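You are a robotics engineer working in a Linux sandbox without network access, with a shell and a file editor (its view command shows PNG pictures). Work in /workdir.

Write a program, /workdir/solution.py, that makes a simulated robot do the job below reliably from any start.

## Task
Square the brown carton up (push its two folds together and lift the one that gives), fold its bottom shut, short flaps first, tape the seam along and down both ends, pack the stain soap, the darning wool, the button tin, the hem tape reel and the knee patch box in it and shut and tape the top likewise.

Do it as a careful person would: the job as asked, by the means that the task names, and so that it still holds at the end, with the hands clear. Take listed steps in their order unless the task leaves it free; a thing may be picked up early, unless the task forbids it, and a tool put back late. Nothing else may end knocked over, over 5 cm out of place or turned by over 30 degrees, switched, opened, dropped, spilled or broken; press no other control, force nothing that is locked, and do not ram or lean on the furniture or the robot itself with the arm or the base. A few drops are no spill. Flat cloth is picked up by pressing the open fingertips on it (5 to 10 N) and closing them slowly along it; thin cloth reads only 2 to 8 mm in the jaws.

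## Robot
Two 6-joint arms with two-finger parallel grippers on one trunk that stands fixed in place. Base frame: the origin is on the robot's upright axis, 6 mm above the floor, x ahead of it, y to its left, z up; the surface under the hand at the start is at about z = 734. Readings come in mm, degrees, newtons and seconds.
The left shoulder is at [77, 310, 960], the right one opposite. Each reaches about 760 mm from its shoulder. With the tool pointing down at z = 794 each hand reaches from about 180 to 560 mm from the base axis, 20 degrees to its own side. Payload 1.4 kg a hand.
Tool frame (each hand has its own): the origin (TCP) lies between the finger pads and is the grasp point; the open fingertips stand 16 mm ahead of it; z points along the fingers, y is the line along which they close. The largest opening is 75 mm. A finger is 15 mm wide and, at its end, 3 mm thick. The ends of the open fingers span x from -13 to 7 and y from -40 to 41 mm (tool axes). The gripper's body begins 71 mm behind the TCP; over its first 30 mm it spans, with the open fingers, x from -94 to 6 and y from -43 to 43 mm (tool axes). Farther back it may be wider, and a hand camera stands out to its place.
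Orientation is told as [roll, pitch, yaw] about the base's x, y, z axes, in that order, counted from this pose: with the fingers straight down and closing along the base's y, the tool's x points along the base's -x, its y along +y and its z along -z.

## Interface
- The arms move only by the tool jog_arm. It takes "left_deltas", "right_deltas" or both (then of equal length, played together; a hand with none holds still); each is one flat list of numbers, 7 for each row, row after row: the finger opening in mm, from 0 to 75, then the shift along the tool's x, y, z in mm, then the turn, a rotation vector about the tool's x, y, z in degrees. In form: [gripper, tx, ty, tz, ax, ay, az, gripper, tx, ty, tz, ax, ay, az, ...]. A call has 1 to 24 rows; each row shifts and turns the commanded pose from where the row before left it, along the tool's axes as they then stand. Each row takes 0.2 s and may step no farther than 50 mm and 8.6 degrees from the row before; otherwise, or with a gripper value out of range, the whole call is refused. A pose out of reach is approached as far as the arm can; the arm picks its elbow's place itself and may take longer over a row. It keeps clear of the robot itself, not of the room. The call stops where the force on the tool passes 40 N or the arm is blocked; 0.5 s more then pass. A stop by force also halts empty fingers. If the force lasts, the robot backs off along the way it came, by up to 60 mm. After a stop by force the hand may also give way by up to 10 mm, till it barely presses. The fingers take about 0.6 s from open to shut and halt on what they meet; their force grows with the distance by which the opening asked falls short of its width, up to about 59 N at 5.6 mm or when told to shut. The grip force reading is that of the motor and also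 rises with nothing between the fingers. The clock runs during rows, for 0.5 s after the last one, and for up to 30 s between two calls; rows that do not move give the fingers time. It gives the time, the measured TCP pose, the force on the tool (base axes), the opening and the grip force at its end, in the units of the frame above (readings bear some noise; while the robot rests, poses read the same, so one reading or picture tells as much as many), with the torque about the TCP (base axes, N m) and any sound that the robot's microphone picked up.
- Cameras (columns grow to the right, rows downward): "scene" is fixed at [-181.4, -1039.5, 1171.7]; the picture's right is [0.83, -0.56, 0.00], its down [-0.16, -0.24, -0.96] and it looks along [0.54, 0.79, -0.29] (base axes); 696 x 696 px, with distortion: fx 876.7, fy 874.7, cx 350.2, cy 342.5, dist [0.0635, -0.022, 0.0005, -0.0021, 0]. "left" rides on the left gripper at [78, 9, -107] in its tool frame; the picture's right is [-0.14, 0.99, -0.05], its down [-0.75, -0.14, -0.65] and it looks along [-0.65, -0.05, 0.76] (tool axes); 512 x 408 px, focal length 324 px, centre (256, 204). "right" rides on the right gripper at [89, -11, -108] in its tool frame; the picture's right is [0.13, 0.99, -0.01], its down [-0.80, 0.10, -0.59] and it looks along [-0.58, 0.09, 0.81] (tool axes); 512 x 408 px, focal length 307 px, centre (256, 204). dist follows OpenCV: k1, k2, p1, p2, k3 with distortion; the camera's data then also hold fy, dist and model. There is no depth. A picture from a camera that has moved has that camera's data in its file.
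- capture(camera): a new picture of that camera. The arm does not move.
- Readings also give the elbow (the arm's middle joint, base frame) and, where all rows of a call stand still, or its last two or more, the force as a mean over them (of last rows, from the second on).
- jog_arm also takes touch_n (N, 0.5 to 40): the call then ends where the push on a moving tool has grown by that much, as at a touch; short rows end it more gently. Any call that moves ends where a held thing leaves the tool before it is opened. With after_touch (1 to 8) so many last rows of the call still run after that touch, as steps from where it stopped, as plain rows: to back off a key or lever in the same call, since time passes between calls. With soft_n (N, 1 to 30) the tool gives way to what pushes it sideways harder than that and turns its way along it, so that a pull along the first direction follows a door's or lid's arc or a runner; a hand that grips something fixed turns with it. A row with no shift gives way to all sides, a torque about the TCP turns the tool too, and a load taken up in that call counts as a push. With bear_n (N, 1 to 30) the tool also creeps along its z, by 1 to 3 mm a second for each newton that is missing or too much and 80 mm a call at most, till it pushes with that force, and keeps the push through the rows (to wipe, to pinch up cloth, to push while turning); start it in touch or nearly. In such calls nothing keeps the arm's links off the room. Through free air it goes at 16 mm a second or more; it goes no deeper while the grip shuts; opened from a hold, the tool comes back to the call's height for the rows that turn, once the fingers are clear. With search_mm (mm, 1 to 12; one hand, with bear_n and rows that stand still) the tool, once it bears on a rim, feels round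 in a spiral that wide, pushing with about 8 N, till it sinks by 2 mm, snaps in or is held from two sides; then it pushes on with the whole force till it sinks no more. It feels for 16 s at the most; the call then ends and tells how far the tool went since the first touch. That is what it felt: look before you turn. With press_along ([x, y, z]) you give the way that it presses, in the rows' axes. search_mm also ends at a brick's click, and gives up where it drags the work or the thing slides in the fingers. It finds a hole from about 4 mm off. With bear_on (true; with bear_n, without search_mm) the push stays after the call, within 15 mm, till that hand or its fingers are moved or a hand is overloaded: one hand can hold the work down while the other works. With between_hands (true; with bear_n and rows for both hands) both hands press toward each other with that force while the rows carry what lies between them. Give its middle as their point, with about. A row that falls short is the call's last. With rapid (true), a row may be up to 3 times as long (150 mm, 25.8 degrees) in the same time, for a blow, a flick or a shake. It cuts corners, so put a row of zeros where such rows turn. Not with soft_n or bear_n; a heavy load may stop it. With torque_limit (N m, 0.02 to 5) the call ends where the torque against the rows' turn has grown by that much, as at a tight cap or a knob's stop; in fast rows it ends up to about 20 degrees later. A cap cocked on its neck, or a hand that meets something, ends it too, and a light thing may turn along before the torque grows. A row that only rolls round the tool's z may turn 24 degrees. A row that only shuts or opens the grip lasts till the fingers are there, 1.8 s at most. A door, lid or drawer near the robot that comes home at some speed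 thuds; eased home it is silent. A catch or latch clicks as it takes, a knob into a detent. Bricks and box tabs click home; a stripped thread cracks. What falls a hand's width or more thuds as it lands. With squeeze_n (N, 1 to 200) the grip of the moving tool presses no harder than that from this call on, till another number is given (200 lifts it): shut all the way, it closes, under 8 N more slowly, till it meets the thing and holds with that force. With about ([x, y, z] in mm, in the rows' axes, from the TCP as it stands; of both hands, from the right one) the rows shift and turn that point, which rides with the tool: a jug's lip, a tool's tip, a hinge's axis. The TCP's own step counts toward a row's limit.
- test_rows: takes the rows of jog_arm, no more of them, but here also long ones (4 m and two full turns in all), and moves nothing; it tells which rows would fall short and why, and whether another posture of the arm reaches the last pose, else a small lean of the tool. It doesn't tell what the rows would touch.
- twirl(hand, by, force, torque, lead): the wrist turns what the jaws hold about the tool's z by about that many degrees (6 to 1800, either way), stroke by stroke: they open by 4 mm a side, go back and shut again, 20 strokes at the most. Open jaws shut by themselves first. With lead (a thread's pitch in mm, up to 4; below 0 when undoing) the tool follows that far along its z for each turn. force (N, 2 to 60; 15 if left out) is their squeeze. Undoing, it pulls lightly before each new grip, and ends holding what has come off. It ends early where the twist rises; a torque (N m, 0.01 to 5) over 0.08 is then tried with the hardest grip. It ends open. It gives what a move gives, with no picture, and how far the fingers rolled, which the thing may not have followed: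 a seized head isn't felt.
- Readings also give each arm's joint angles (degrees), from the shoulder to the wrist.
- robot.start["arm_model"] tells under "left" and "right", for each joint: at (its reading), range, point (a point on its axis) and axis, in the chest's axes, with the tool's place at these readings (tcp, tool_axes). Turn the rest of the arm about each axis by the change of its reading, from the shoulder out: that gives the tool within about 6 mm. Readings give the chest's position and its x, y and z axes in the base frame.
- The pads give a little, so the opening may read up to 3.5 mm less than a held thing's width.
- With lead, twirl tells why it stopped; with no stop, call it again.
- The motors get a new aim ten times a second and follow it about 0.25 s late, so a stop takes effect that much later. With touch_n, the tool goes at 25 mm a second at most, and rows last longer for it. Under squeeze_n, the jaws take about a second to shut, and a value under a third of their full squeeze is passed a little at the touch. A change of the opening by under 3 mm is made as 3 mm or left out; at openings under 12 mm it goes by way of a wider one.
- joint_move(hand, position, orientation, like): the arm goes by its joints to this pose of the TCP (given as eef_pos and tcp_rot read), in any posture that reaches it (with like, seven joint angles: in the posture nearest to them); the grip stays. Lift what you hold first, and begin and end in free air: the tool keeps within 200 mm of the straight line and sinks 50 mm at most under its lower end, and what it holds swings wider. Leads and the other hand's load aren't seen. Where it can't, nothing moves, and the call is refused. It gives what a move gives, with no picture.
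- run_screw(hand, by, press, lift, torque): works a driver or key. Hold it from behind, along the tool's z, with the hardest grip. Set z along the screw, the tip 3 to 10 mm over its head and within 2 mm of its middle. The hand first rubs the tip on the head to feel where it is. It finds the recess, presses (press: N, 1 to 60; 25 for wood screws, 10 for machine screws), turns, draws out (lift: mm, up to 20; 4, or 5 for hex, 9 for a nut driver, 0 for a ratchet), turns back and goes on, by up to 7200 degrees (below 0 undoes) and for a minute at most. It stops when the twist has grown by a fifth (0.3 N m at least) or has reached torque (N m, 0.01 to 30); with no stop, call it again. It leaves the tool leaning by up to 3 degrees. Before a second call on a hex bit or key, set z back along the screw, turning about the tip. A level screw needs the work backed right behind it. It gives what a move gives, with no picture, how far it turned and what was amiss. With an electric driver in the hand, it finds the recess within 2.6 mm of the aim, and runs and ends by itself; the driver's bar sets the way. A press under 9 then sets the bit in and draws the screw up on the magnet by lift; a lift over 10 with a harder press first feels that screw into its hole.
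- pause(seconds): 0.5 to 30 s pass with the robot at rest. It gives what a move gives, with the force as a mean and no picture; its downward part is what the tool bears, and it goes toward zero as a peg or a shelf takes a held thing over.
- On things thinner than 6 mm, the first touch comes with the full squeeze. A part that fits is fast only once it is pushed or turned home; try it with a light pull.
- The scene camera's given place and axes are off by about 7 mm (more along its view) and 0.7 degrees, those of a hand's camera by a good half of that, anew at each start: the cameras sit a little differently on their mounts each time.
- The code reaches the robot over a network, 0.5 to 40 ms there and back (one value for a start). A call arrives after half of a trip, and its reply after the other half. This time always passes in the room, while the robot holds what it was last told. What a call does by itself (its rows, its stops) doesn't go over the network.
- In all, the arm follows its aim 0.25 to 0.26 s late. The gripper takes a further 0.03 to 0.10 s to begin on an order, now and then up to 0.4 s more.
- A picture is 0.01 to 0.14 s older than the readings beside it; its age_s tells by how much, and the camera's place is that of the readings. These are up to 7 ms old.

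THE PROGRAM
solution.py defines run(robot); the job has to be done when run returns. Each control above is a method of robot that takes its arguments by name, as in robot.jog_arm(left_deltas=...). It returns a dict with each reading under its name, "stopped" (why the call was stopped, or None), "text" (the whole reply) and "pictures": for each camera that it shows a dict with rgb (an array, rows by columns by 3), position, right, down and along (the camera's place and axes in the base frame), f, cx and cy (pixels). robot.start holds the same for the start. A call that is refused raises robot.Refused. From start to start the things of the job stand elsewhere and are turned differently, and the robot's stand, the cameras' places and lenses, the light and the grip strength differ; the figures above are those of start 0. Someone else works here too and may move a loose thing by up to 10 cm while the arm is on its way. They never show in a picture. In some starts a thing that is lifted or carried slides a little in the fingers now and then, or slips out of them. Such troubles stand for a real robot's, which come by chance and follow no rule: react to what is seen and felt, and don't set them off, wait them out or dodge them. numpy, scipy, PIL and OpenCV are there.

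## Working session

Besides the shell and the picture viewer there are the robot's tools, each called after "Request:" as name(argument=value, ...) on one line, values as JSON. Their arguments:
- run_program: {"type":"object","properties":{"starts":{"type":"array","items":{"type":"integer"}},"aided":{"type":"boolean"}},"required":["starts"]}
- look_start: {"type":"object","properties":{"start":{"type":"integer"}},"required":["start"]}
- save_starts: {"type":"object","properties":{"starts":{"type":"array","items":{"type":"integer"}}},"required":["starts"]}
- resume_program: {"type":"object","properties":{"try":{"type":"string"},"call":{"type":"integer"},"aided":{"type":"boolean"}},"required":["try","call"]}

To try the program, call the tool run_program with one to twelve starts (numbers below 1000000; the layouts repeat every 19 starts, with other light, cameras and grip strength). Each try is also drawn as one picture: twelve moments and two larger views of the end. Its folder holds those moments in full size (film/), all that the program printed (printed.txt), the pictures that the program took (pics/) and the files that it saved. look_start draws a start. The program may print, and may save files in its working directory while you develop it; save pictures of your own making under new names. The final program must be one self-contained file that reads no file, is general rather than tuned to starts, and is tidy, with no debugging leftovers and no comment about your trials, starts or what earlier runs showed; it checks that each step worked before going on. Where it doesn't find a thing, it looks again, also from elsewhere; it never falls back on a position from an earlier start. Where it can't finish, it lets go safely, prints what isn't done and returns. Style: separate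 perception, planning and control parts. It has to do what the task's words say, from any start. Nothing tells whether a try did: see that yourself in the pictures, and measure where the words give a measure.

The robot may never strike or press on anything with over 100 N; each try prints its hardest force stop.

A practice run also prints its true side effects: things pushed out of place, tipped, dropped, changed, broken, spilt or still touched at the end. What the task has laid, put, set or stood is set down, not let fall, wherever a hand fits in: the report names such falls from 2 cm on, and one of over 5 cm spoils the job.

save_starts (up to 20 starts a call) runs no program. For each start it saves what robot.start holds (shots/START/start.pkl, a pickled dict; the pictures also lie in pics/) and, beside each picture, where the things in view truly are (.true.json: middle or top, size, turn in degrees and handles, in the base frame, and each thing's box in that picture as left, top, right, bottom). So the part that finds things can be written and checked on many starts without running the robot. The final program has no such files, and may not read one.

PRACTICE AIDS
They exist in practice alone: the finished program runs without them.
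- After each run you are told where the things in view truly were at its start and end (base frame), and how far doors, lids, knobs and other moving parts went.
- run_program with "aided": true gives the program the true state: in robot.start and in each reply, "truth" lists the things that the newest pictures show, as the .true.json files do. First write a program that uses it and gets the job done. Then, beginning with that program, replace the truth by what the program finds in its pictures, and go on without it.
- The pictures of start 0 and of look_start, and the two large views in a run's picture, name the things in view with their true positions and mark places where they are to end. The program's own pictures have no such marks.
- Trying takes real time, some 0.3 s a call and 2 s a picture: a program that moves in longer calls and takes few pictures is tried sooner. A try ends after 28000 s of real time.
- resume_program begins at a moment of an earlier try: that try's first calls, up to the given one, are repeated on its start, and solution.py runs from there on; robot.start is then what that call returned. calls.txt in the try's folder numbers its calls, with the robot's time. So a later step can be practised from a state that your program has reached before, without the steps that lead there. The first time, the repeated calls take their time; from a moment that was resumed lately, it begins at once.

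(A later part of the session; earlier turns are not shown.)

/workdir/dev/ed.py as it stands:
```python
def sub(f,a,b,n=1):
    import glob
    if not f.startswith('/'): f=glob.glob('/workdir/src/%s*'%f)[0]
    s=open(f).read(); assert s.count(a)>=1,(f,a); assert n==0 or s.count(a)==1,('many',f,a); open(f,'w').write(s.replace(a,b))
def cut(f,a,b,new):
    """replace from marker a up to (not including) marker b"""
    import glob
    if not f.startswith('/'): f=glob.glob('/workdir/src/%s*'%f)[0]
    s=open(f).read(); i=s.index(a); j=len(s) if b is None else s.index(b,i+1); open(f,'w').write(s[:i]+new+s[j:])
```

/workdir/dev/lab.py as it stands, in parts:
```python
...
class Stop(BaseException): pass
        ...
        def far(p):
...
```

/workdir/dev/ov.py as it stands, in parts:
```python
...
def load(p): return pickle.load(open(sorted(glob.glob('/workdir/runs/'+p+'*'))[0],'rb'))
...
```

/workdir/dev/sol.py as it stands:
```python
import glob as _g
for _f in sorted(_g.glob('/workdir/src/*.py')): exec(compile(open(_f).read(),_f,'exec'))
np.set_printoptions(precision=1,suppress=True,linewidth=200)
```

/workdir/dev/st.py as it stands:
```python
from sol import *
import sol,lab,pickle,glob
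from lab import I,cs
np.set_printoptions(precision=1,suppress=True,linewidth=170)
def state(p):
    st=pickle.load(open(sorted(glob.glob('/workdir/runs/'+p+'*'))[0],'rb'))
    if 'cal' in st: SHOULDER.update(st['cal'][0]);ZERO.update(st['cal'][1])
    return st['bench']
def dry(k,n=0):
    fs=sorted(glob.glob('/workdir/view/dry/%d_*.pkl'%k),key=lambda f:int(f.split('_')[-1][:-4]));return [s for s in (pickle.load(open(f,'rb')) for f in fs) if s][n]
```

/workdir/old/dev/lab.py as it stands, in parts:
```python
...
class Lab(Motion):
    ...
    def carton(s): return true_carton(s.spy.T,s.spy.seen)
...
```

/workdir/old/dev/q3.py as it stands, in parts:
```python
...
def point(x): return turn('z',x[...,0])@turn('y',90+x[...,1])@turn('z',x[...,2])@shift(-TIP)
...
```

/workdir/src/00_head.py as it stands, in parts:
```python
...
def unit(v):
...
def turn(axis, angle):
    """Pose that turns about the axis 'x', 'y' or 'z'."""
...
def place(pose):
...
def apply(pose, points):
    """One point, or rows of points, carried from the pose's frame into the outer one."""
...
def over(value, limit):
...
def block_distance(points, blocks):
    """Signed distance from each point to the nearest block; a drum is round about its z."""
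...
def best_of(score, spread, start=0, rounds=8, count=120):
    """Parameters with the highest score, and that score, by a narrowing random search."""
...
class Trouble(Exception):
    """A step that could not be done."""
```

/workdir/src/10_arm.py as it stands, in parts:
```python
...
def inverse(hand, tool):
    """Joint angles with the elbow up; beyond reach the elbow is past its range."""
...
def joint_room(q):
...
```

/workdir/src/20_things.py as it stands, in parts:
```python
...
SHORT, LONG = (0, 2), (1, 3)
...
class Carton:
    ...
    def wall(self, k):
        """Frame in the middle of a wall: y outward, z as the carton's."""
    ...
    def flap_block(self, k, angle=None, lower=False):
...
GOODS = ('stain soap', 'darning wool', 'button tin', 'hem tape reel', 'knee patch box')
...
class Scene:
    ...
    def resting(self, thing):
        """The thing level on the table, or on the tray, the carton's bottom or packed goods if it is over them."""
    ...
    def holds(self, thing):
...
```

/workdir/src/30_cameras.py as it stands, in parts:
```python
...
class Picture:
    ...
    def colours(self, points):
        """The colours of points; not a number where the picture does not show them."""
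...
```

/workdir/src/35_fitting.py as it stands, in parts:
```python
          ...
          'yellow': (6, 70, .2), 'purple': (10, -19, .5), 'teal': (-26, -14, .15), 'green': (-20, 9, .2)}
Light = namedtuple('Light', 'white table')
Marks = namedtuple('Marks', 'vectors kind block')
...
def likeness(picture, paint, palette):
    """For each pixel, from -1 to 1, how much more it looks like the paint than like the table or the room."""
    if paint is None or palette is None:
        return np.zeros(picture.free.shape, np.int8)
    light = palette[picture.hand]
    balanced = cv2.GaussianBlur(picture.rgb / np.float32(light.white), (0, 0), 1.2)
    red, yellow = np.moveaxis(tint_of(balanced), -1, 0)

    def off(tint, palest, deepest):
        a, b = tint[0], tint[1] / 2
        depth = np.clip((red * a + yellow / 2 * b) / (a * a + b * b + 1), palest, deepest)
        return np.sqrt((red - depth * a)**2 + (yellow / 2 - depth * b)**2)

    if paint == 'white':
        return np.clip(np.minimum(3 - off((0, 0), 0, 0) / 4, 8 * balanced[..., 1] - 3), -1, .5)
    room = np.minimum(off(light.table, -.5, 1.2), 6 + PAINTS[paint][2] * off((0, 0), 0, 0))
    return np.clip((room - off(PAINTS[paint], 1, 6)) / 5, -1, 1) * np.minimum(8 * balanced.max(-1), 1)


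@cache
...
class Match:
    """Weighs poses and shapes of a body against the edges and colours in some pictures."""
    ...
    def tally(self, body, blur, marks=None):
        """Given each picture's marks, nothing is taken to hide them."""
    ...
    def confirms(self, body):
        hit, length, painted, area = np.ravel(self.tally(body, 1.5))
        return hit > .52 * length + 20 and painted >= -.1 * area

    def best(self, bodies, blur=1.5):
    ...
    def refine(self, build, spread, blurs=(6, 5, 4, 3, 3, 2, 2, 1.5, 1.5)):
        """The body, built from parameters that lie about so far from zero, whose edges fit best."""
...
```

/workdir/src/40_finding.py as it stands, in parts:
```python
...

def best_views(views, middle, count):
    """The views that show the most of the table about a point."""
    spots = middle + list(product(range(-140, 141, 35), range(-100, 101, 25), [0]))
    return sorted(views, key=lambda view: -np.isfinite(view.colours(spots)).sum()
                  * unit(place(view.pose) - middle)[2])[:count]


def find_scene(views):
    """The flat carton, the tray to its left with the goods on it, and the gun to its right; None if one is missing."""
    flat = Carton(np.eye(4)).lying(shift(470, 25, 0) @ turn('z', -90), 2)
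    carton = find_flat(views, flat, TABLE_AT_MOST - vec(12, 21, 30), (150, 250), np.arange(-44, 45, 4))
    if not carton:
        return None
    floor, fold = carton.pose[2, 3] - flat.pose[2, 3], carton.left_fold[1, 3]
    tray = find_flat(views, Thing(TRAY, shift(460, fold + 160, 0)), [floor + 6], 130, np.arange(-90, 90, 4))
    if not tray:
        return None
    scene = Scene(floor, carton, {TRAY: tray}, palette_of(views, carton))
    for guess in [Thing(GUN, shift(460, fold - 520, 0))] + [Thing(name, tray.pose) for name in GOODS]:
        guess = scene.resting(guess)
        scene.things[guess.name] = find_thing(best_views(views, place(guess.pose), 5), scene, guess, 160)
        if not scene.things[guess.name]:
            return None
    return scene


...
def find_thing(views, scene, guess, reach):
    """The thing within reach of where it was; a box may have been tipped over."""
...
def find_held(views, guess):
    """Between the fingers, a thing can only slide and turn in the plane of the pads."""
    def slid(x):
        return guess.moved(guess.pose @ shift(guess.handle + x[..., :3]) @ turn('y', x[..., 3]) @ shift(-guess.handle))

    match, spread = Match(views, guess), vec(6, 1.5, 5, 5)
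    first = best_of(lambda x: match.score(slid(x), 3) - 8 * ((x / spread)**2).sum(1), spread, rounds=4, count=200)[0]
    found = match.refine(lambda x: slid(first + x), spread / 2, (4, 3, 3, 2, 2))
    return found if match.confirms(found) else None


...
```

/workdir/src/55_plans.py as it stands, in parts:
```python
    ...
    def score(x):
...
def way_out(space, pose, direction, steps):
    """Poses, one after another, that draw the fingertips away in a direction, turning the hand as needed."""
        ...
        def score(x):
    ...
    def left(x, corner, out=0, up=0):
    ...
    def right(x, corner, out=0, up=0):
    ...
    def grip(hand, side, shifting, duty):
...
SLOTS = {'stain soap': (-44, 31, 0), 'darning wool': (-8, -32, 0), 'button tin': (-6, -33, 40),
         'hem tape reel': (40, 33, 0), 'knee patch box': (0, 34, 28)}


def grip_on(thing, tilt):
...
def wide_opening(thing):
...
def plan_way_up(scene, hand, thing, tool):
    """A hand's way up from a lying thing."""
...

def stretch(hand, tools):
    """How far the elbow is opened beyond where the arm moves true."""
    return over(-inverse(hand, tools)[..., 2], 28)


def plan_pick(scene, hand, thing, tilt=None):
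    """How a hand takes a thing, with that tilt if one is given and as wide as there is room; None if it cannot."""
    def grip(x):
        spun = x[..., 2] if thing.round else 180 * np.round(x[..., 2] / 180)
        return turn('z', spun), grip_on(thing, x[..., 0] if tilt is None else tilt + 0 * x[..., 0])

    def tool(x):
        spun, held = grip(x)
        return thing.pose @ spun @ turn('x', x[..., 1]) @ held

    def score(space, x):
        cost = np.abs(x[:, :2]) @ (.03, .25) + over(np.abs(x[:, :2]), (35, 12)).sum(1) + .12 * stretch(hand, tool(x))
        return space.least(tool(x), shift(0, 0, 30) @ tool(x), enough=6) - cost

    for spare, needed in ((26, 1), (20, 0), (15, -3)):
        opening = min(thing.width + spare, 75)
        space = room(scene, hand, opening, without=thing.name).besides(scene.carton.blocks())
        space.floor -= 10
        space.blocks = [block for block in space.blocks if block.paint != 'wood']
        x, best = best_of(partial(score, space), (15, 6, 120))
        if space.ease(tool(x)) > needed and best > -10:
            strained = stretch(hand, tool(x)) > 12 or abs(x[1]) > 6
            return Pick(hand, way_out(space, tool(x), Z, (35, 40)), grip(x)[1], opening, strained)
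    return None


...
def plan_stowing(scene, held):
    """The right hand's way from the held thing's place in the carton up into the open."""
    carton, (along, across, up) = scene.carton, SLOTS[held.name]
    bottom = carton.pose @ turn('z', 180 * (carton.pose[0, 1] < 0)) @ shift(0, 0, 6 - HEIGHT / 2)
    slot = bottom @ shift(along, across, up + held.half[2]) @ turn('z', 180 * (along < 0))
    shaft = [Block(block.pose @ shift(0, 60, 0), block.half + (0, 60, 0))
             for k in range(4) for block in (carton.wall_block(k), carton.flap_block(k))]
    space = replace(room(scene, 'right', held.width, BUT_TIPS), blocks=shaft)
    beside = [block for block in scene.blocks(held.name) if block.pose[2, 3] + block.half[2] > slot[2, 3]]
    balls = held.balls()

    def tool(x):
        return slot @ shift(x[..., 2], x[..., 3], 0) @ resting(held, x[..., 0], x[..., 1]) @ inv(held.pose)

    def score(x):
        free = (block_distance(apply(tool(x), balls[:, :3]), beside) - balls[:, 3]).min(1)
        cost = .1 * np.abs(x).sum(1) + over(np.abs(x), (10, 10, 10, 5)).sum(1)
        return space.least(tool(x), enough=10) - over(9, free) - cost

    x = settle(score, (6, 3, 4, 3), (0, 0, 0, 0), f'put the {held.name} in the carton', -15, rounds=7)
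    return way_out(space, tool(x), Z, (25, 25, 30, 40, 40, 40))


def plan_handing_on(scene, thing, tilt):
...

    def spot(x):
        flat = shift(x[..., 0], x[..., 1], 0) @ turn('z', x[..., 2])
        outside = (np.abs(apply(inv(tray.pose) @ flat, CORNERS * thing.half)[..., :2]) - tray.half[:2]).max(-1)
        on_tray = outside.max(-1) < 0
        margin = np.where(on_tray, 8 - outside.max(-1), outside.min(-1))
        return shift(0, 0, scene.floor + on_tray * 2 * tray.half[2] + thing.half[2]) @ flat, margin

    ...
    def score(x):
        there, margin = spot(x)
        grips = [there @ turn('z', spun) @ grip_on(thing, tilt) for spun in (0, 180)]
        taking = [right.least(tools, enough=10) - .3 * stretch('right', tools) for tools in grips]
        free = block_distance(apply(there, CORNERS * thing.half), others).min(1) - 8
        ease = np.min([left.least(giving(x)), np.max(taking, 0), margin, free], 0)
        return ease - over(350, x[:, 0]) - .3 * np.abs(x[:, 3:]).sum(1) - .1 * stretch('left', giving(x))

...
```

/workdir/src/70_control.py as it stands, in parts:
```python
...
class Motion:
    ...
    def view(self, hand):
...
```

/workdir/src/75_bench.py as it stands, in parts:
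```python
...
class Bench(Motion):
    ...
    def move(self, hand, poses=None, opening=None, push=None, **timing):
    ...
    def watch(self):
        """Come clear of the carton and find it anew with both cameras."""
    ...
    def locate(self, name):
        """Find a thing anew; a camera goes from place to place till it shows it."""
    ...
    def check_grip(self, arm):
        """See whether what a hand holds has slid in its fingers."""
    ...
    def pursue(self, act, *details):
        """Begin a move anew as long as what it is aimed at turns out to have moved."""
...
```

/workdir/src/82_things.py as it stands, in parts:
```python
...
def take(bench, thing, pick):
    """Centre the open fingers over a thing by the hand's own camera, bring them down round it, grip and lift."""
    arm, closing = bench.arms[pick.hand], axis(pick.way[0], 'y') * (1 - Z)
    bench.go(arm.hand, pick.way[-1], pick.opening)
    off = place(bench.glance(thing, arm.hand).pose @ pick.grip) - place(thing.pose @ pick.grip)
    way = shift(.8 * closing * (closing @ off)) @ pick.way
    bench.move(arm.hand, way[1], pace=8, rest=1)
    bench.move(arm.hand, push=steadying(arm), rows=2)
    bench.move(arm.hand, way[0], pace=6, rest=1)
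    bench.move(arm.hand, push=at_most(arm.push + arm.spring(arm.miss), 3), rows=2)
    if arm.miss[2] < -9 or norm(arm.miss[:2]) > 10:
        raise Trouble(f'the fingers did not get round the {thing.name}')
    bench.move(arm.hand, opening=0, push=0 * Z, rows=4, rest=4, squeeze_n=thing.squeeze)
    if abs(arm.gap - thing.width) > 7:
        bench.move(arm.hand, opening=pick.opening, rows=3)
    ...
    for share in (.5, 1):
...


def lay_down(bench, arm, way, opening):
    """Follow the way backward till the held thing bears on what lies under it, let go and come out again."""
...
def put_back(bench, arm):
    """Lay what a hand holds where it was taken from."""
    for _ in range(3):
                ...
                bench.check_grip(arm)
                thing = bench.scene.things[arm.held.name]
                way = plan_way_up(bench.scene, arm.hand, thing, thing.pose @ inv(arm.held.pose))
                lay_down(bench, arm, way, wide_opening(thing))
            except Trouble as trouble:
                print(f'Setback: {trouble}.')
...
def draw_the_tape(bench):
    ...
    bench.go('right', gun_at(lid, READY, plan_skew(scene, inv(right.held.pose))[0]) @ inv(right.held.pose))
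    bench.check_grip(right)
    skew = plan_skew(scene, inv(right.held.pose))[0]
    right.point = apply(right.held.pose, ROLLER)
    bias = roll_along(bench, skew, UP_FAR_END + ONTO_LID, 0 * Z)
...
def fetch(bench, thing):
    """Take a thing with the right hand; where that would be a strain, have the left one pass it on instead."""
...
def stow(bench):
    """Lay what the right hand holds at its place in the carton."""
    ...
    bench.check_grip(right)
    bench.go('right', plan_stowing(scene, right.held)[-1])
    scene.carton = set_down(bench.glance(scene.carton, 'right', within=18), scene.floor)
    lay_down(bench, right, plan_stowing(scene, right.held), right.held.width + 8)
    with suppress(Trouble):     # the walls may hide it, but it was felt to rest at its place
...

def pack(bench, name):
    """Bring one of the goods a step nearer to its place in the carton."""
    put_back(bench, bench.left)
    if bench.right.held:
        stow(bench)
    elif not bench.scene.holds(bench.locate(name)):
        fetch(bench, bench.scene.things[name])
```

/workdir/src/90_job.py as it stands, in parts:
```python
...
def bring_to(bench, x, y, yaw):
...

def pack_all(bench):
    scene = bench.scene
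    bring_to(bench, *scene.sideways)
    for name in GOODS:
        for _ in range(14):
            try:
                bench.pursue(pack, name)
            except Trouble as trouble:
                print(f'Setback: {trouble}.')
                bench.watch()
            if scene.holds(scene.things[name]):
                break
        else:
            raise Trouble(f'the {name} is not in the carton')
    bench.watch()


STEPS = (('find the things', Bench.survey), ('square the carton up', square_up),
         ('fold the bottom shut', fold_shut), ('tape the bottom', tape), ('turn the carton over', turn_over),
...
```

```bash
cd /workdir; cat > /tmp/e.py <<'E'
from ed import *
sub('35','''    room = np.minimum(off(light.table, -.5, 1.2), 6 + PAINTS[paint][2] * off((0, 0), 0, 0))
    return np.clip((room - off(PAINTS[paint], 1, 6)) / 5, -1, 1) * np.minimum(8 * balanced.max(-1), 1)
''','''    room = np.minimum(off(light.table, -.5, 1.2), 6 + PAINTS[paint][2] * off((0, 0), 0, 0))
    glare = np.clip(np.maximum(balanced / 1.2, picture.rgb / 250).max(-1) * 10 - 9, 0, paint in GLOSSY)
    return np.clip((room - off(PAINTS[paint], 1, 6)) / 5, glare - 1, 1) * np.minimum(8 * balanced.max(-1), 1)
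''')
sub('35',"Light = namedtuple(","GLOSSY = ('yellow', 'purple', 'teal', 'green')      # glare may wash these out\nLight = namedtuple(")
cut('40','def best_views','def find_scene','''def best_views(views, middle):
    """The views in the order of how much they show of the table about a point."""
    spots = middle + list(product(range(-140, 141, 35), range(-100, 101, 25), [0]))
    return sorted(views, key=lambda view: -np.isfinite(view.colours(spots)).sum() * unit(place(view.pose) - middle)[2])


''')
sub('40','''        scene.things[guess.name] = find_thing(best_views(views, place(guess.pose), 5), scene, guess, 160)
''','''        best = best_views(views, place(guess.pose))
        scene.things[guess.name] = find_thing(best[:5], scene, guess, 160) or find_thing(best[4:10], scene, guess, 160)
''')
cut('40','    match, spread = Match(views, guess)','\n\nNOTICED','''    def fit(spread):
        first = best_of(lambda x: match.score(slid(x), 3) - 8 * ((x / spread)**2).sum(1), spread, 0, 4, 200)[0]
        return match.refine(lambda x: slid(first + x), (3, .8, 2.5, 2.5), (4, 3, 3, 2, 2))

    match = Match(views, guess)
    return next(filter(match.confirms, map(fit, ((6, 1.5, 5, 5), (18, 1.5, 8, 10)))), None)
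''')
sub('55','''        free = block_distance(apply(there, CORNERS * thing.half), others).min(1) - 8
''','''        free = block_distance(apply(there, footprint), others).min(1) - 8
''')
sub('55','''
    def spot(x):
''','''    footprint = list(product((-1, -.5, 0, .5, 1), (-1, 0, 1), [0])) * thing.half

    def spot(x):
''')
sub('55','''def stretch(hand, tools):''','''def plan_putting_back(scene, hand, held):
    """The way up from where a held thing lay; it is set down tilted or turned only if the arm needs that."""
    def tool(x):
        there = scene.things[held.name].pose @ turn('z', x[..., 2])
        return there @ resting(held, x[..., 0], x[..., 1]) @ inv(held.pose)

    x = best_of(lambda x: np.minimum(joint_room(inverse(hand, tool(x))), 2) - .2 * np.abs(x).sum(1), (4, 4, 6))[0]
    return plan_way_up(scene, hand, held, tool(x))


def stretch(hand, tools):''')
sub('55','''            return Pick(hand, way_out(space, tool(x), Z, (35, 40)), grip(x)[1], opening, strained)''',
'''            way = way_out(space, tool(x), Z, OUT_OF_CARTON if scene.holds(thing) else (35, 40))
            return Pick(hand, way, grip(x)[1], opening, strained and not scene.holds(thing))''')
sub('55','way_out(space, tool(x), Z, (25, 25, 30, 40, 40, 40))','way_out(space, tool(x), Z, OUT_OF_CARTON)')
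sub('55',"'knee patch box': (0, 34, 28)}\n","'knee patch box': (0, 34, 28)}\nOUT_OF_CARTON = 25, 25, 30, 40, 40, 40\n")
sub('82','''    bench.move(arm.hand, way[1], pace=8, rest=1)
    bench.move(arm.hand, push=steadying''','''    bench.move(arm.hand, way[-2:0:-1], pace=8, rest=1)
    bench.move(arm.hand, push=steadying''')
sub('82','''                thing = bench.scene.things[arm.held.name]
                way = plan_way_up(bench.scene, arm.hand, thing, thing.pose @ inv(arm.held.pose))
                lay_down(bench, arm, way, wide_opening(thing))
''','''                lay_down(bench, arm, plan_putting_back(bench.scene, arm.hand, arm.held), wide_opening(arm.held))
''')
cut('82','def pack(bench',None,'''def pack(bench, name):
    """Bring one of the goods a step nearer to its place in the carton."""
    if bench.left.held:
        put_back(bench, bench.left)
    elif bench.right.held:
        stow(bench)
    elif not bench.scene.packed(bench.locate(name)):
        fetch(bench, bench.scene.things[name])


def take_stock(bench):
    """Find the carton anew, and the goods that lie outside it."""
    bench.watch()
    held = [arm.held.name for arm in bench.arms.values() if arm.held]
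    for name in GOODS:
        if name not in held and not bench.scene.holds(bench.scene.things[name]):
            with suppress(Trouble):
                bench.locate(name)
''')
cut('90','def pack_all','STEPS =','''def pack_all(bench):
    scene = bench.scene
    bring_to(bench, *scene.sideways)
    for name in GOODS:
        for content_with in 6 * [scene.packed] + 8 * [scene.holds]:
            try:
                bench.pursue(pack, name)
            except Trouble as trouble:
                print(f'Setback: {trouble}.')
                take_stock(bench)
            if content_with(scene.things[name]) and not (bench.left.held or bench.right.held):
                break
        else:
            raise Trouble(f'the {name} is not in the carton')
    bench.watch()


''')
open('/workdir/src/20_things.py','a').write('''
    def packed(self, thing):
        """Whether it lies in the carton where the short flaps pass it."""
        balls = thing.balls()
        flaps = [self.carton.flap_block(k, angle) for k in SHORT for angle in range(80, 141, 5)]
        return self.holds(thing) and (block_distance(balls[:, :3], flaps) > balls[:, 3]).all()
''')
E
tail -c 200 src/20_things.py | od -c | tail -3; dev/py /tmp/e.py; tail -12 src/20_things.py; cat dev/lab.py
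```

```text
0000260   D   T   H   ,       H   E   I   G   H   T   )       /       2
0000300   )   .   a   l   l   (   )  \n
0000310
        tops = [other.pose[2, 3] + other.half[2] for other in self.things.values()
                if other.name != thing.name and self.holds(other) and within(other, other.half + 14)]
        return thing.moved(level(thing.pose, max([self.floor + rise, *tops]) + thing.half[2]))

    def holds(self, thing):
        return (np.abs(apply(inv(self.carton.pose), place(thing.pose))) < vec(LENGTH, WIDTH, HEIGHT) / 2).all()

    def packed(self, thing):
        """Whether it lies in the carton where the short flaps pass it."""
        balls = thing.balls()
        flaps = [self.carton.flap_block(k, angle) for k in SHORT for angle in range(80, 141, 5)]
        return self.holds(thing) and (block_distance(balls[:, :3], flaps) > balls[:, 3]).all()
"""dev harness: truth-backed finders, logs, dumps, marks for resuming, dry runs"""
import glob,sys,os,pickle,json,time,traceback,copy
import sol
from sol import *
def I(v): return '['+' '.join('%d'%x for x in np.round(np.ravel(v)))+']'
WALLS=('right','back','left','front')
TRUE={GUN:'red tape gun',TRAY:'goods board'}
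def true_carton(T,seen,flipped=False):
    g=lambda n:seen.get(n,{}).get('now',0)
    th=[T[n]['now'] if n!='back wall' else 180-T[n]['now'] for n in('right wall','left wall','back wall') if n in T] or [g('right wall')]
    c=Carton(np.eye(4),float(np.mean(th)),tuple(g(w+' bottom flap') for w in WALLS),tuple(g(w+' top flap') for w in WALLS));A=[];B=[]
    for k,w in enumerate(WALLS):
        n='brown carton' if k==3 else w+' wall'
        if n in T: A.append(place(c.wall(k)));B.append(T[n]['centre'])
        for lo,e in enumerate((' bottom flap',' top flap')):
            if w+e in T: A+=[place(c.flap(k,None,lo)),place(c.flap_block(k,None,lo).pose)];B+=[T[w+e]['pivot'],T[w+e]['centre']]
    if len(A)<4: return None if T is seen else true_carton(seen,seen,flipped)
    A,B=np.array(A),np.array(B);R=spin(Rotation.align_vectors(B-B.mean(0),A-A.mean(0))[0].as_rotvec(degrees=True));c=replace(c,pose=shift(B.mean(0))@R@shift(-A.mean(0)))
    return c.other_end() if flipped else c
def half_turned(c):
    r=lambda a:(a[2],a[3],a[0],a[1]);return Carton(c.pose@turn('z',180),c.corner,r(c.upper),r(c.lower))
def like(c,g):
    if c is None: return None
    return max((c,half_turned(c),c.other_end(),half_turned(c.other_end())),key=lambda o:np.trace((inv(g.pose)@o.pose)[:3,:3])-np.abs(np.r_[o.lower]-g.lower).sum()/60)
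def true_thing(T,name,guess=None):
    t=T.get(TRUE.get(name,name))
    if t is None: return None
    yaw=t['yaw']+(90 if t['size'][1]>t['size'][0]+5 else 0)
    if guess is None or t['tilt']<2: 
        if guess is not None and name!=GUN: yaw=heading(guess.pose)+wrap(yaw-heading(guess.pose),180)*(not SHAPES[name][0].drum)
        return Thing(name,shift(t['centre'])@turn('z',yaw))
    G=guess.pose
    if name!=GUN: return Thing(name,shift(t['centre']-place(G))@G)
    from scipy.optimize import least_squares
    def res(x):
        P=G@shift(x[:3])@spin(x[3:]);return np.r_[place(P)-t['centre'],apply(P,HANDLE)-t['handles'][0],wrap(heading(P)-t['yaw'])*norm(P[:2,0]),acos(P[2,2])-t['tilt'],x[3:]*.02]
    x=least_squares(res,np.zeros(6)).x;return Thing(name,G@shift(x[:3])@spin(x[3:]))
def cs(c): return 'none' if c is None else 'C%s y%.0f t%.0f sq%.0f u%s'%(I(place(c.pose)),heading(c.pose),acos(c.pose[2,2]),c.corner,I(c.upper))+(' l'+I(c.lower) if np.abs(wrap(np.r_[c.lower],90)).max()>3 else '')
def ts(t): return 'none' if t is None else '%s y%.0f'%(I(place(t.pose)),heading(t.pose))
class Spy:
    def __init__(s,robot,P): s.rb=robot;s.start=robot.start;s.r=dict(robot.start);s.n=0;s.Refused=getattr(robot,'Refused',KeyError);s.seen={};s.T={};s.P=P;s.up(s.r)
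    def up(s,r):
        if 'truth' in r: s.T={t['name'].replace('brown carton ',''):t for t in r['truth']};s.seen.update(s.T)
    def __getattr__(s,name):
        def f(**k):
            r=getattr(s.rb,name)(**k);s.n+=1;s.r.update(r);s.up(r)
            ex=[l for l in r['text'].split('\n') if l and not l.startswith(('time','left_','right_','chest','left joints allow','right joints allow','taken','stops so far'))]
            if ex: s.P('  #',s.n,ex)
            return r
        return f
class Stop(BaseException): pass
FINDERS=('find_scene','find_carton','find_thing','find_held','still_there')
def run(robot,real=(),resume=None,until=None,calls=10**6,snap=True,first=None,last=None):
    dry=isinstance(robot,Dry);f=robot.out if dry else open('log.txt','w');t0=time.time()
    lagf=None if dry else open('lag.txt','w')
    def P(*a): print(*a,file=f,flush=True)
    spy=Spy(robot,P);aided='truth' in robot.start;state=dict(step=0);real=FINDERS if real=='all' else real
    def say(*a):
        P('!!',*a)
        if not dry: print(spy.n,*a)
    sol.print=say
    if not dry and robot.start.get('time',9)>1:
        S=robot.start
        def far(p):
            A=pickle.load(open(p,'rb'))['bench']['arms'];return sum(norm(place(A[h].read_pose)-S[h+'_eef_pos']) if h+'_eef_pos' in S else norm(place(A[h].read_pose@A[h].told_mount)-S['pictures'][h]['position']) if h in S['pictures'] else 0 for h in HANDS)
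        resume=min(glob.glob('/workdir/runs/%s*/s_*.pkl'%(resume or '')),key=far);P('resumed',resume,far(resume))
        st=pickle.load(open(resume,'rb'));bench=Bench.__new__(Bench);bench.__dict__.update(st['bench'],robot=spy,at_work=(),wary=True);spy.n=st['n'];spy.seen={**st['seen'],**spy.seen};state=st['state']
        for h,a in bench.arms.items():
            if 'cal' in st: SHOULDER[h],ZERO[h]=st['cal'][0][h],st['cal'][1][h]
            else: ZERO[h],a.sag=a.zero,np.zeros(6)
    else: bench=Bench(spy)
    def tc(g=None):
        g=g or (bench.scene and bench.scene.carton)
        if dry and g: return replace(g,taped=g.shut)
        c=true_carton(spy.T,spy.seen) if aided and not dry else None
        return like(c,g) if g else c
    def t_scene(views):
        if dry: return robot.scene
        things={n:true_thing(spy.seen,n) for n in SHAPES}
        return Scene(float(spy.seen['brown carton']['foot_top_z'][0]),true_carton(spy.seen,spy.seen),things) if all(things.values()) else None
    def t_thing(views,scene,g,*a): return g if dry else true_thing(spy.seen,g.name,g)
    def t_still(views,scene,body,*a):
        t=tc() if isinstance(body,Carton) else t_thing(views,scene,body);return t
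    truth=dict(find_scene=t_scene,find_carton=lambda v,s,g,*a:tc(g[0]),find_thing=t_thing,find_held=lambda v,g:t_thing(v,0,g),still_there=t_still)
    def finder(name):
        own=ORIG.get(name)
        def g(*a):
            t=truth[name](*a) if aided else None;c0=time.process_time()
            for v in a[0]: v.__dict__.pop('edges',0)
            if not dry: pickle.dump((a,t),open('d_%04d_%s.pkl'%(spy.n,name),'wb'))
            r=own(*a) if name in real else t
            sh=lambda x:cs(x) if isinstance(x,Carton) else ts(x) if isinstance(x,Thing) else '%.1f %s %s'%(x.floor,cs(x.carton),[ts(q) for q in x.things.values()]) if isinstance(x,Scene) else x
            P(spy.n,'==',name,sh(r),*(['(%.1fs)'%(time.process_time()-c0)] if name in real else []),*(['\n      true',sh(t)] if name in real and aided else []),*(['was',ts(a[1])] if name=='find_held' else []));return r
        return g
    for name in FINDERS: setattr(sol,name,finder(name))
    def cal(views):
        if dry: return {h:robot.rng.normal(size=15)*USUAL_ERRORS*(robot.k>18) for h in HANDS}
        pickle.dump(views,open('d_%04d_calibrate.pkl'%spy.n,'wb'));e=ORIG['calibrate'](views);P('cal',e);return e
    sol.calibrate=cal
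    def take_(b,thing,pick):
        if dry: robot.width[pick.hand]=thing.width
        return ORIG['take'](b,thing,pick)
    sol.take=take_
    def mark(tag):
        P('MARK',spy.n,tag,'sim %.0f real %.0f'%(spy.r.get('time',0),time.time()-t0))
        if not dry: pickle.dump(dict(bench={k:v for k,v in bench.__dict__.items() if k!='robot' and not callable(v)},n=spy.n,seen=spy.seen,state=state,cal=(dict(SHOULDER),dict(ZERO))),open('s_%04d.pkl'%spy.n,'wb'))
        else: pickle.dump(bench.scene,open('/workdir/view/dry/%s_%d.pkl'%(robot.k,spy.n),'wb'))
        if spy.n>calls or until and (until==tag or until=='%d%s'%(state['step'],tag)): raise Stop
    def play(moves,**k):
        fr=sys._getframe(1)
        while fr.f_code.co_name in('move','push','hold','travel'): fr=fr.f_back
        try: Motion.play(bench,moves,**k)
        finally:
            o=[spy.n,'%s:%d'%(fr.f_code.co_name[:8],fr.f_lineno)]
            if aided and not dry and bench.scene:
                c=cs(tc((bench.scene.doubts+[None])[0]))
                if c!=state.get('c'): o.append(c)
                state['c']=c
            for h in moves:
                a=bench.arms[h]
                if not dry: print(spy.n,int(h=='right'),int(fr.f_code.co_name in('go','park')),a.weight,*np.round(np.r_[a.read,a.lag,a.slack,a.push],3),file=lagf,flush=True)
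                o+=[h[0].upper()+I(a.tip)]+(['q'+I(inverse(h,a.aim))] if dry else ['m'+I(a.miss),'F'+I(a.force),'g%.0f'%a.gap])
                if a.held and aided and not dry:
                    g=a.held.moved(a.pose@a.held.pose);t=true_thing(spy.T,g.name,g)
                    if t: o.append('held'+I(place(t.pose)-place(g.pose)))
            P(*o)
    bench.play=play
    def attempt(act,*d): mark(act.__name__);return Bench.attempt(bench,act,*d)
    bench.attempt=attempt
    def pack_(b,name): mark(name);return ORIG['pack'](b,name)
    sol.pack=pack_
    def stepper(k,fn):
        def g(b): state['step']=k;mark('step');fn(b)
        return g
    sol.STEPS=[(w,stepper(k,fn)) for k,(w,fn) in enumerate(ORIG['STEPS'])][state['step']:];sol.Bench=lambda r:bench
    try:
        if first: exec(open('/workdir/dev/'+first).read() if first.endswith('.py') else first,dict(vars(sol),b=bench,bench=bench,Stop=Stop,P=P,spy=spy,mark=mark,I=I))
        sol.run(spy)
        if last: exec(open('/workdir/dev/'+last).read(),dict(vars(sol),b=bench,P=P))
    except Stop: P('stopped')
    except Exception: P(traceback.format_exc());print(traceback.format_exc()[-600:])
    sol.Bench=Bench;P('END',spy.n,'sim %.0f real %.0f cpu %.0f'%(spy.r.get('time',0),time.time()-t0,time.process_time()))
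ORIG=dict(vars(sol))
def why(space,tools):
    """which limit binds at each pose"""
    for T in np.reshape(tools,(-1,4,4)):
        q=inverse(space.hand,T);c,r=arm_balls(space.hand,q,space.carried);B=BODY+space.blocks;D=np.array([(block_distance(c,[b])-r).reshape(-1,len(r)).min(0) for b in B]);i,j=np.unravel_index(D.argmin(),D.shape)
        print(space.hand[0],I(place(T)),'q',I(q),'room %.0f floor %.0f block %.0f (#%d %s ball %s) all %.0f'%(joint_room(q),(c[:,2]-r).min()-space.floor,D.min(),i,B[i].paint,I(space.carried[j]) if j<len(space.carried) else j-len(space.carried),space.clearance(q)))
def verbose():
    def settle(score,spread,start,what,at_least=-6,**k):
        x,best=best_of(score,spread,np.array(start,float),**k);print(what,x,'%.1f'%best);e=Space.ease
        def ease(s,t,enough=15): why(s,t);return e(s,t,enough)
        Space.ease=ease;score(x[None]);Space.ease=e;return x
    sol.settle=settle
class Dry:
    def __init__(s,k,out):
        s.out=out;s.k=k;s.rng=np.random.default_rng(k);k%=19;s.start=pickle.load(open(f'/workdir/shots/{k}/start.pkl','rb'));T={}
        for c in['scene','left','right']:
            for t in json.load(open(f'/workdir/shots/{k}/pics/000_{c}.true.json'))['things']: T.setdefault(t['name'].replace('brown carton ',''),t)
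        fs=[g for g in glob.glob('/workdir/runs/*/d_*_find_scene.pkl') if int(g.split('start')[1].split('/')[0])%19==k];fs=[t for t in(pickle.load(open(g,'rb'))[1] for g in fs[:3]) if t]
        if fs: s.scene=Scene(fs[0].floor,fs[0].carton,fs[0].things)
        else:
            c=true_carton(T,T);z=round(c.left_fold[2,3]);th={n:true_thing(T,n) for n in SHAPES};p=np.mean([T[n]['centre'] for n in GOODS if n in T],0);g=apply(c.left_fold,(530,0,29));print('missing',[n for n in th if not th[n]],file=out)
            th[GUN]=th[GUN] or Thing(GUN,shift(np.clip(g[0]-40,400,510),*g[1:])@turn('z',-15));th[TRAY]=th[TRAY] or Thing(TRAY,shift(*p[:2],z+3))
            s.scene=Scene(z,c,{n:t or Thing(n,shift(p+(0,120,0))) for n,t in th.items()})
        s.start['truth']=list(T.values());s.a={h:Arm(h,s.start) for h in HANDS};s.c={h:s.a[h].command for h in HANDS};s.r=dict(s.start);s.width=dict(left=3,right=3)
    def reply(s,**k):
        r=s.r;r.update(text='taken heard snap',stopped=None,pictures={});r['time']+=.5+.2*max(len(k.get(h+'_deltas',[])) for h in HANDS)/7
        for h in HANDS:
            for d in np.reshape(k.get(h+'_deltas',[]),(-1,7)):
                assert 0<=d[0]<=75 and np.isfinite(d).all(),d
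                s.c[h]=T=s.c[h]@shift(d[1:4])@spin(d[4:]);a=told_joints(h,T);g=1 if h=='right' else -1
                if d[0]>r[h+'_opening']+1 and r[h+'_opening']==s.width[h]: s.width[h]=3
                r[h+'_opening']=max(d[0],s.width[h])
                r[h+'_eef_pos']=list(place(T));r[h+'_tcp_rot']=list(Rotation.from_matrix((T@turn('y',180))[:3,:3]).as_euler('xyz',degrees=True));r[h+'_joint angles']=[g*a[0],a[1],0,a[2]+90,a[3],90-g*a[4],g*a[5]]
            C=s.c[h]@s.a[h].told_mount;r['pictures'][h]=dict(s.start['pictures'][h],position=place(C),along=axis(C,'z'),right=axis(C,'x'))
        return r
    jog_arm=pause=capture=joint_move=reply
if __name__=='__main__':
    os.makedirs('/workdir/view/dry',exist_ok=True);row=Arm.row;sol.FRICTION=sol.FRICTION*1e-3;sol.DRAG=sol.DRAG*0
    def free(s,aim,opening,push): s.weight=0;return row(s,aim,opening,0*push)
    Arm.row=free
    for k in sys.argv[1:]:
        t=time.time();fn='/workdir/view/dry/%s.txt'%k;run(Dry(int(k),open(fn,'w')));L=open(fn).read().split('\n');bad=[l[3:] for l in L if l.startswith('!!')]
        print(k,L[-2],'%.0fs'%(time.time()-t),[b[-70:] for b in dict.fromkeys(bad)],flush=True)
```

```bash
cd /workdir; cat > /tmp/c.py <<'E'
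from ov import *
for d in sorted(glob.glob('/workdir/runs/07[67]_*')):
    for p in sorted(glob.glob(d+'/s_*.pkl')):
        st=pickle.load(open(p,'rb'))
        if st['state']['step']==6:
            s=st['bench']['scene'];flaps=[s.carton.flap_block(k,a) for k in SHORT for a in range(80,141,5)]
            print(d[-12:],[int((block_distance(s.things[n].balls()[:,:3],flaps)-s.things[n].balls()[:,3]).min()) for n in GOODS]);break
E
dev/py /tmp/c.py; (dev/py dev/t1.py '077_start121/d_0064_find_scene' '077_start123/d_0[456]*_find_thing' | cut -c1-400 | tr '\n' ';') & (dev/py dev/t1.py '07[67]_*/d_*_find_held' > /tmp/held.txt) ; wait; echo; wc -l /tmp/held.txt; grep -E "REJ|123/535" /tmp/held.txt
```

```text
076_start110 [3, 3, 12, 10, 10]
076_start111 [3, 13, 14, 7, 15]
076_start112 [4, 13, 12, 6, 15]
076_start113 [2, 11, 12, 4, 7]
076_start114 [4, 15, 9, 8, 5]
076_start115 [0, 9, 14, 5, 10]
077_start118 [5, 15, 14, 18, 12]
077_start119 [4, 15, 14, 15, 14]
077_start120 [0, 13, 15, 14, 9]
077_start122 [2, 12, 11, 10, 12]
077_start123 [4, 0, -10, 19, 8]
077_start124 [1, 10, 14, 9, 11]
077:121/064 10.9s [-4 0 -3] y-0 91%/13621 c0; tray[-3 0 -4]y-1 90%/8326 c0; gun[-4 1 -5]y1 81%/4402 c96; soap[-2 1 -4]y0 93%/1033 c-6; wool[-2 0 -5]y-0 78%/1303 c87; tin[-3 2 -4] 73%/851 c52; reel[-1 0 -4] 80%/885 c42; box[-2 -1 -5]y-0 82%/1189 c49;077:123/412 0.2s soap[-5 1 -6]y1 89%/411 c92;077:123/433 0.2s soap[-5 -1 -6]y-0 79%/397 c46;077:123/460 0.1s soap[-3 0 -5]y-0 87%/344 c-16 REJ;077:123/462 0.3s soap[-12 -1 3]y1 46%/624 c-22 REJ;077:123/464 0.3s soap[-3 0 -6]y0 84%/950 c-7;077:123/468 0.2s wool[-4 -1 -6]y0 87%/351 c74;077:123/487 0.2s wool[-2 -1 -6]y0 86%/450 c84;077:123/514 0.1s wool[-3 -1 -5]y0 86%/317 c5;077:123/516 0.2s wool[-3 -1 -5]y0 78%/705 c10;077:123/518 0.3s wool[-3 -1 -6]y0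 81%/960 c20;077:123/522 0.1s tin[-4 -1 -5] 78%/282 c78;077:123/549 0.1s tin[-2 -2 -1] 80%/233 c55;077:123/553 0.1s reel[-5 0 -6] 88%/265 c42;077:123/574 0.1s reel[-4 -1 -5] 89%/258 c42;077:123/602 0.1s reel[-3 1 -4] 91%/228 c17;077:123/604 0.2s box[-4 -2 -5]y1 83%/385 c95;077:123/625 0.2s box[-4 -1 -5]y0 83%/300 c96;077:123/654 0.1s box[-3 0 -3]y0 75%/285 c8;077:123/656 0.2s box[-2 0 -3]y0 75%/596 c24;077:123/658 0.3s box[-2 0 -3]y1 73%/878 c34;
153 /tmp/held.txt
076:112/538 0.1s reel[8 3 -10] 52%/319 c0 REJ
076:113/585 0.1s box[-4 0 -8]y0 36%/425 c0 REJ
076:117/432 0.1s soap[0 2 -3]y1 39%/449 c0 REJ
077:119/977 0.3s gun[0 -2 0]y-1 49%/467 c0 REJ
077:120/306 0.3s gun[-2 -2 3]y0 48%/918 c0 REJ
077:120/352 0.3s gun[4 -1 2]y-1 54%/493 c0 REJ
077:122/346 0.3s gun[-3 -2 3]y-2 53%/489 c0 REJ
077:122/809 0.3s gun[-3 -4 -2]y-0 51%/722 c0 REJ
077:122/855 0.3s gun[-5 -3 3]y-2 42%/547 c0 REJ
077:123/352 0.3s gun[-1 -4 2]y1 57%/334 c0 REJ
077:123/535 0.1s tin[1 -5 -8] 82%/370 c0
```

```bash
cd /workdir; cat > /tmp/e.py <<'E'
from ed import *
sub('35','''        hit, length, painted, area = np.ravel(self.tally(body, 1.5))
        return hit > .52 * length + 20 and painted >= -.1 * area
''','''        """Enough edges must fit; the better they do, the more the colour may be off."""
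        hit, length, painted, area = np.ravel(self.tally(body, 1.5))
        return hit > .52 * length + 20 and painted >= -(.1 + 1.5 * over(hit / length, .65)) * area
''')
sub('20','flaps) > balls[:, 3]).all()','flaps) > balls[:, 3] - 4).all()')
sub('82','''    bench.check_grip(right)
    bench.go('right', plan_stowing(scene, right.held)[-1])
''','''    bench.go('right', plan_stowing(scene, right.held)[-1])
    bench.check_grip(right)
''')
E
dev/py /tmp/e.py; cat dev/farlook.py; cat dev/legs.py; dev/use "real='all',calls=1400,until='7step',resume='077'"; grep -n "^549\|^ *549\|^ *433" runs/077_start123/calls.txt runs/077_start125/calls.txt | cut -c1-120
```

```text
import pickle
c=b.scene.carton
if c.taped:
    k=max(SHORT,key=lambda k:c.wall(k)[0,3]);vs=[]
    for h,az in (('left',38),('right',-45)):
        try: b.face(h,place(c.wall(k)),az,45,230);vs.append(b.view(h));b.park(h)
        except Trouble as t: P('farlook',t)
    pickle.dump((vs,c,k),open('far.pkl','wb'))
# rectified near end walls just after taping and after the turn-over: dev/py dev/legs.py RUN
from st import *
import sys,re
rows=[]
for d in sorted(glob.glob('/workdir/runs/%s_*'%sys.argv[1])):
    state(sorted(glob.glob(d+'/s_*.pkl'))[-1].split('runs/')[1]);row=[]
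    for f in sorted(glob.glob(d+'/d_*find_carton.pkl')):
        (v,sc,g),t=pickle.load(open(f,'rb'))
        if g[0].shut:
            c=find_carton(v,sc,g)
            if not c: continue
            k=min(SHORT,key=lambda k:c.wall(k)[0,3]);x,z=np.meshgrid(np.arange(-45,45,.5),np.arange(52.5,-50,-.5));w=v[1]
            p=apply(inv(w.pose)@c.wall(k),vec(x,2,z));uv=np.float32(p[...,:2]/p[...,2:]*w.focal+w.centre)
            im=cv2.remap(w.rgb,uv[...,0],uv[...,1],cv2.INTER_LINEAR);im=np.uint8(np.clip(im*150./np.median(im[...,0]),0,255));im[::20,:12]=255;row.append(im)
    row=(row+[np.zeros((205,180,3),np.uint8)]*3)[:3];rows.append(np.vstack(row))
cv2.imwrite('/workdir/view/a.png',np.hstack(rows)[...,::-1])
runs/077_start123/calls.txt:433:433 885.7 s capture
runs/077_start123/calls.txt:549:549 1132.3 s capture
runs/077_start125/calls.txt:433:433 909.8 s capture
runs/077_start125/calls.txt:549:549 1135.7 s jog_arm
```

```bash
cd /workdir; cat > /tmp/f.py <<'E'
from ov import *
rows=[]
for f in sorted(glob.glob('/workdir/runs/077_*/far.pkl')):
    vs,c,k=pickle.load(open(f,'rb'));row=[]
    x,z=np.meshgrid(np.arange(-60,60,.5),np.arange(52.5,-55,-.5))
    for w in vs:
        p=apply(inv(w.pose)@c.wall(k),vec(x,2,z));uv=np.float32(p[...,:2]/p[...,2:]*w.focal+w.centre)
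        im=cv2.remap(w.rgb,uv[...,0],uv[...,1],cv2.INTER_LINEAR);im=np.uint8(np.clip(im*130./np.median(im[...,0]),0,255));im[::20,:12]=255;row.append(im)
    rows.append(np.vstack((row+[0*row[0]])[:2]))
cv2.imwrite('/workdir/view/a.png',np.hstack(rows)[...,::-1])
E
dev/py /tmp/f.py; dev/use "real='all',calls=640,resume='077_start123'"
```

```text
(no output)
```

View /workdir/view/a.png

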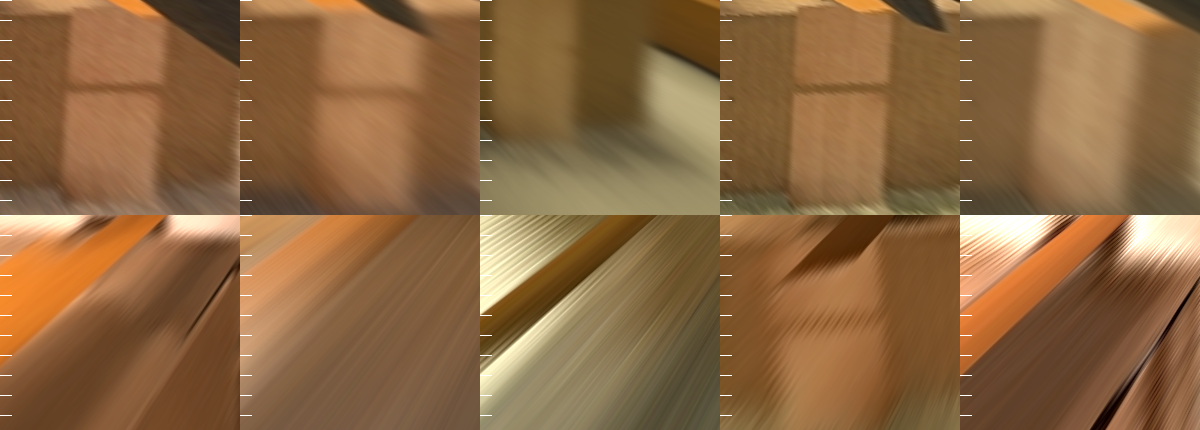

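Request:
resume_program(try="077_start123", call=534, aided=true)

```text
start 123: the program ran to its end; ended at 1322 s after 115 calls; force stops 0; side effects: parcel patches is still touched; picture: runs/078_start123/film.png
truly, at the start (base frame, mm): stain soap middle [585.0, 63.0, 759.0], turned -68.0 degrees; brown carton inside top [444.0, -167.0, 817.0], turned -89.0 degrees; darning wool middle [485.0, 57.0, 765.0], turned 61.0 degrees; button tin middle [385.0, 93.0, 758.0], turned 161.0 degrees; hem tape reel middle [525.0, 137.0, 759.0], turned 171.0 degrees; knee patch box middle [403.0, 161.0, 756.0], turned 139.0 degrees; brown carton front bottom flap middle [399.0, -168.0, 740.0], turned to 0.0 degrees (shut 90.0, open 0.0); brown carton left bottom flap middle [403.0, -133.0, 747.0], turned to 0.0 degrees (shut 90.0, open 0.0); brown carton back bottom flap middle [403.0, -318.0, 749.0], turned to 0.0 degrees (shut 90.0, open 0.0); brown carton left wall middle [488.0, -131.0, 747.0], turned to 2.0 degrees (shut 90.0, open 0.0); brown carton right bottom flap middle [407.0, -353.0, 743.0], turned to -0.0 degrees (shut 90.0, open 0.0); brown carton back wall middle [492.0, -316.0, 749.0], turned to 178.0 degrees (shut 90.0, open 0.0); brown carton right wall middle [492.0, -351.0, 743.0], turned to 2.0 degrees (shut 90.0, open 0.0); brown carton left top flap middle [572.0, -129.0, 747.0], turned to 0.0 degrees (shut 90.0, open 0.0); brown carton front top flap middle [577.0, -164.0, 740.0], turned to 0.0 degrees (shut 90.0, open 0.0); brown carton back top flap middle [580.0, -314.0, 749.0], turned to 0.0 degrees (shut 90.0, open 0.0)
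truly, at the end (base frame, mm): brown carton middle [515.0, -192.0, 791.0], turned -85.0 degrees; stain soap middle [471.0, -153.0, 760.0], turned 11.0 degrees; knee patch box middle [371.0, 81.0, 833.0], turned 155.0 degrees; goods board middle [491.0, 101.0, 742.0], turned -102.0 degrees; brown carton left top flap middle [429.0, -90.0, 876.0], turned to 0.5 degrees (shut 90.0, open 0.0); brown carton left wall middle [429.0, -90.0, 791.0], turned to 87.6 degrees (shut 90.0, open 0.0); brown carton left bottom flap middle [434.0, -128.0, 744.0], turned to 89.8 degrees (shut 90.0, open 0.0); brown carton back top flap middle [362.0, -211.0, 880.0], turned to -1.4 degrees (shut 90.0, open 0.0); brown carton back wall middle [363.0, -211.0, 791.0], turned to 92.4 degrees (shut 90.0, open 0.0); brown carton front top flap middle [516.0, -192.0, 880.0], turned to -1.4 degrees (shut 90.0, open 0.0); brown carton right top flap middle [449.0, -314.0, 876.0], turned to -1.5 degrees (shut 90.0, open 0.0); brown carton right wall middle [449.0, -313.0, 791.0], turned to 87.6 degrees (shut 90.0, open 0.0)
truly, parts that move: brown carton front bottom flap turns from 90 (shut) to 0 (open) degrees: 0 at the start, -3.5 to 90.4 on the way, 90.1 at the end; brown carton left bottom flap turns from 90 (shut) to 0 (open) degrees: 0 at the start, 0 to 151.1 on the way, 89.8 at the end; brown carton back bottom flap turns from 90 (shut) to 0 (open) degrees: 0 at the start, -14.2 to 90.4 on the way, 90.1 at the end; brown carton left wall turns from 90 (shut) to 0 (open) degrees: 2 at the start, 2 to 135 on the way, 87.6 at the end; brown carton right bottom flap turns from 90 (shut) to 0 (open) degrees: -0 at the start, -0 to 148.9 on the way, 89.8 at the end; brown carton back wall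 turns from 90 (shut) to 0 (open) degrees: 178 at the start, 45 to 178 on the way, 92.4 at the end; brown carton right wall turns from 90 (shut) to 0 (open) degrees: 2 at the start, 2 to 135 on the way, 87.6 at the end; brown carton left top flap turns from 90 (shut) to 0 (open) degrees: 0 at the start, 0 to 1.5 on the way, 0.5 at the end
554 Setback: the darning wool was not found.
```

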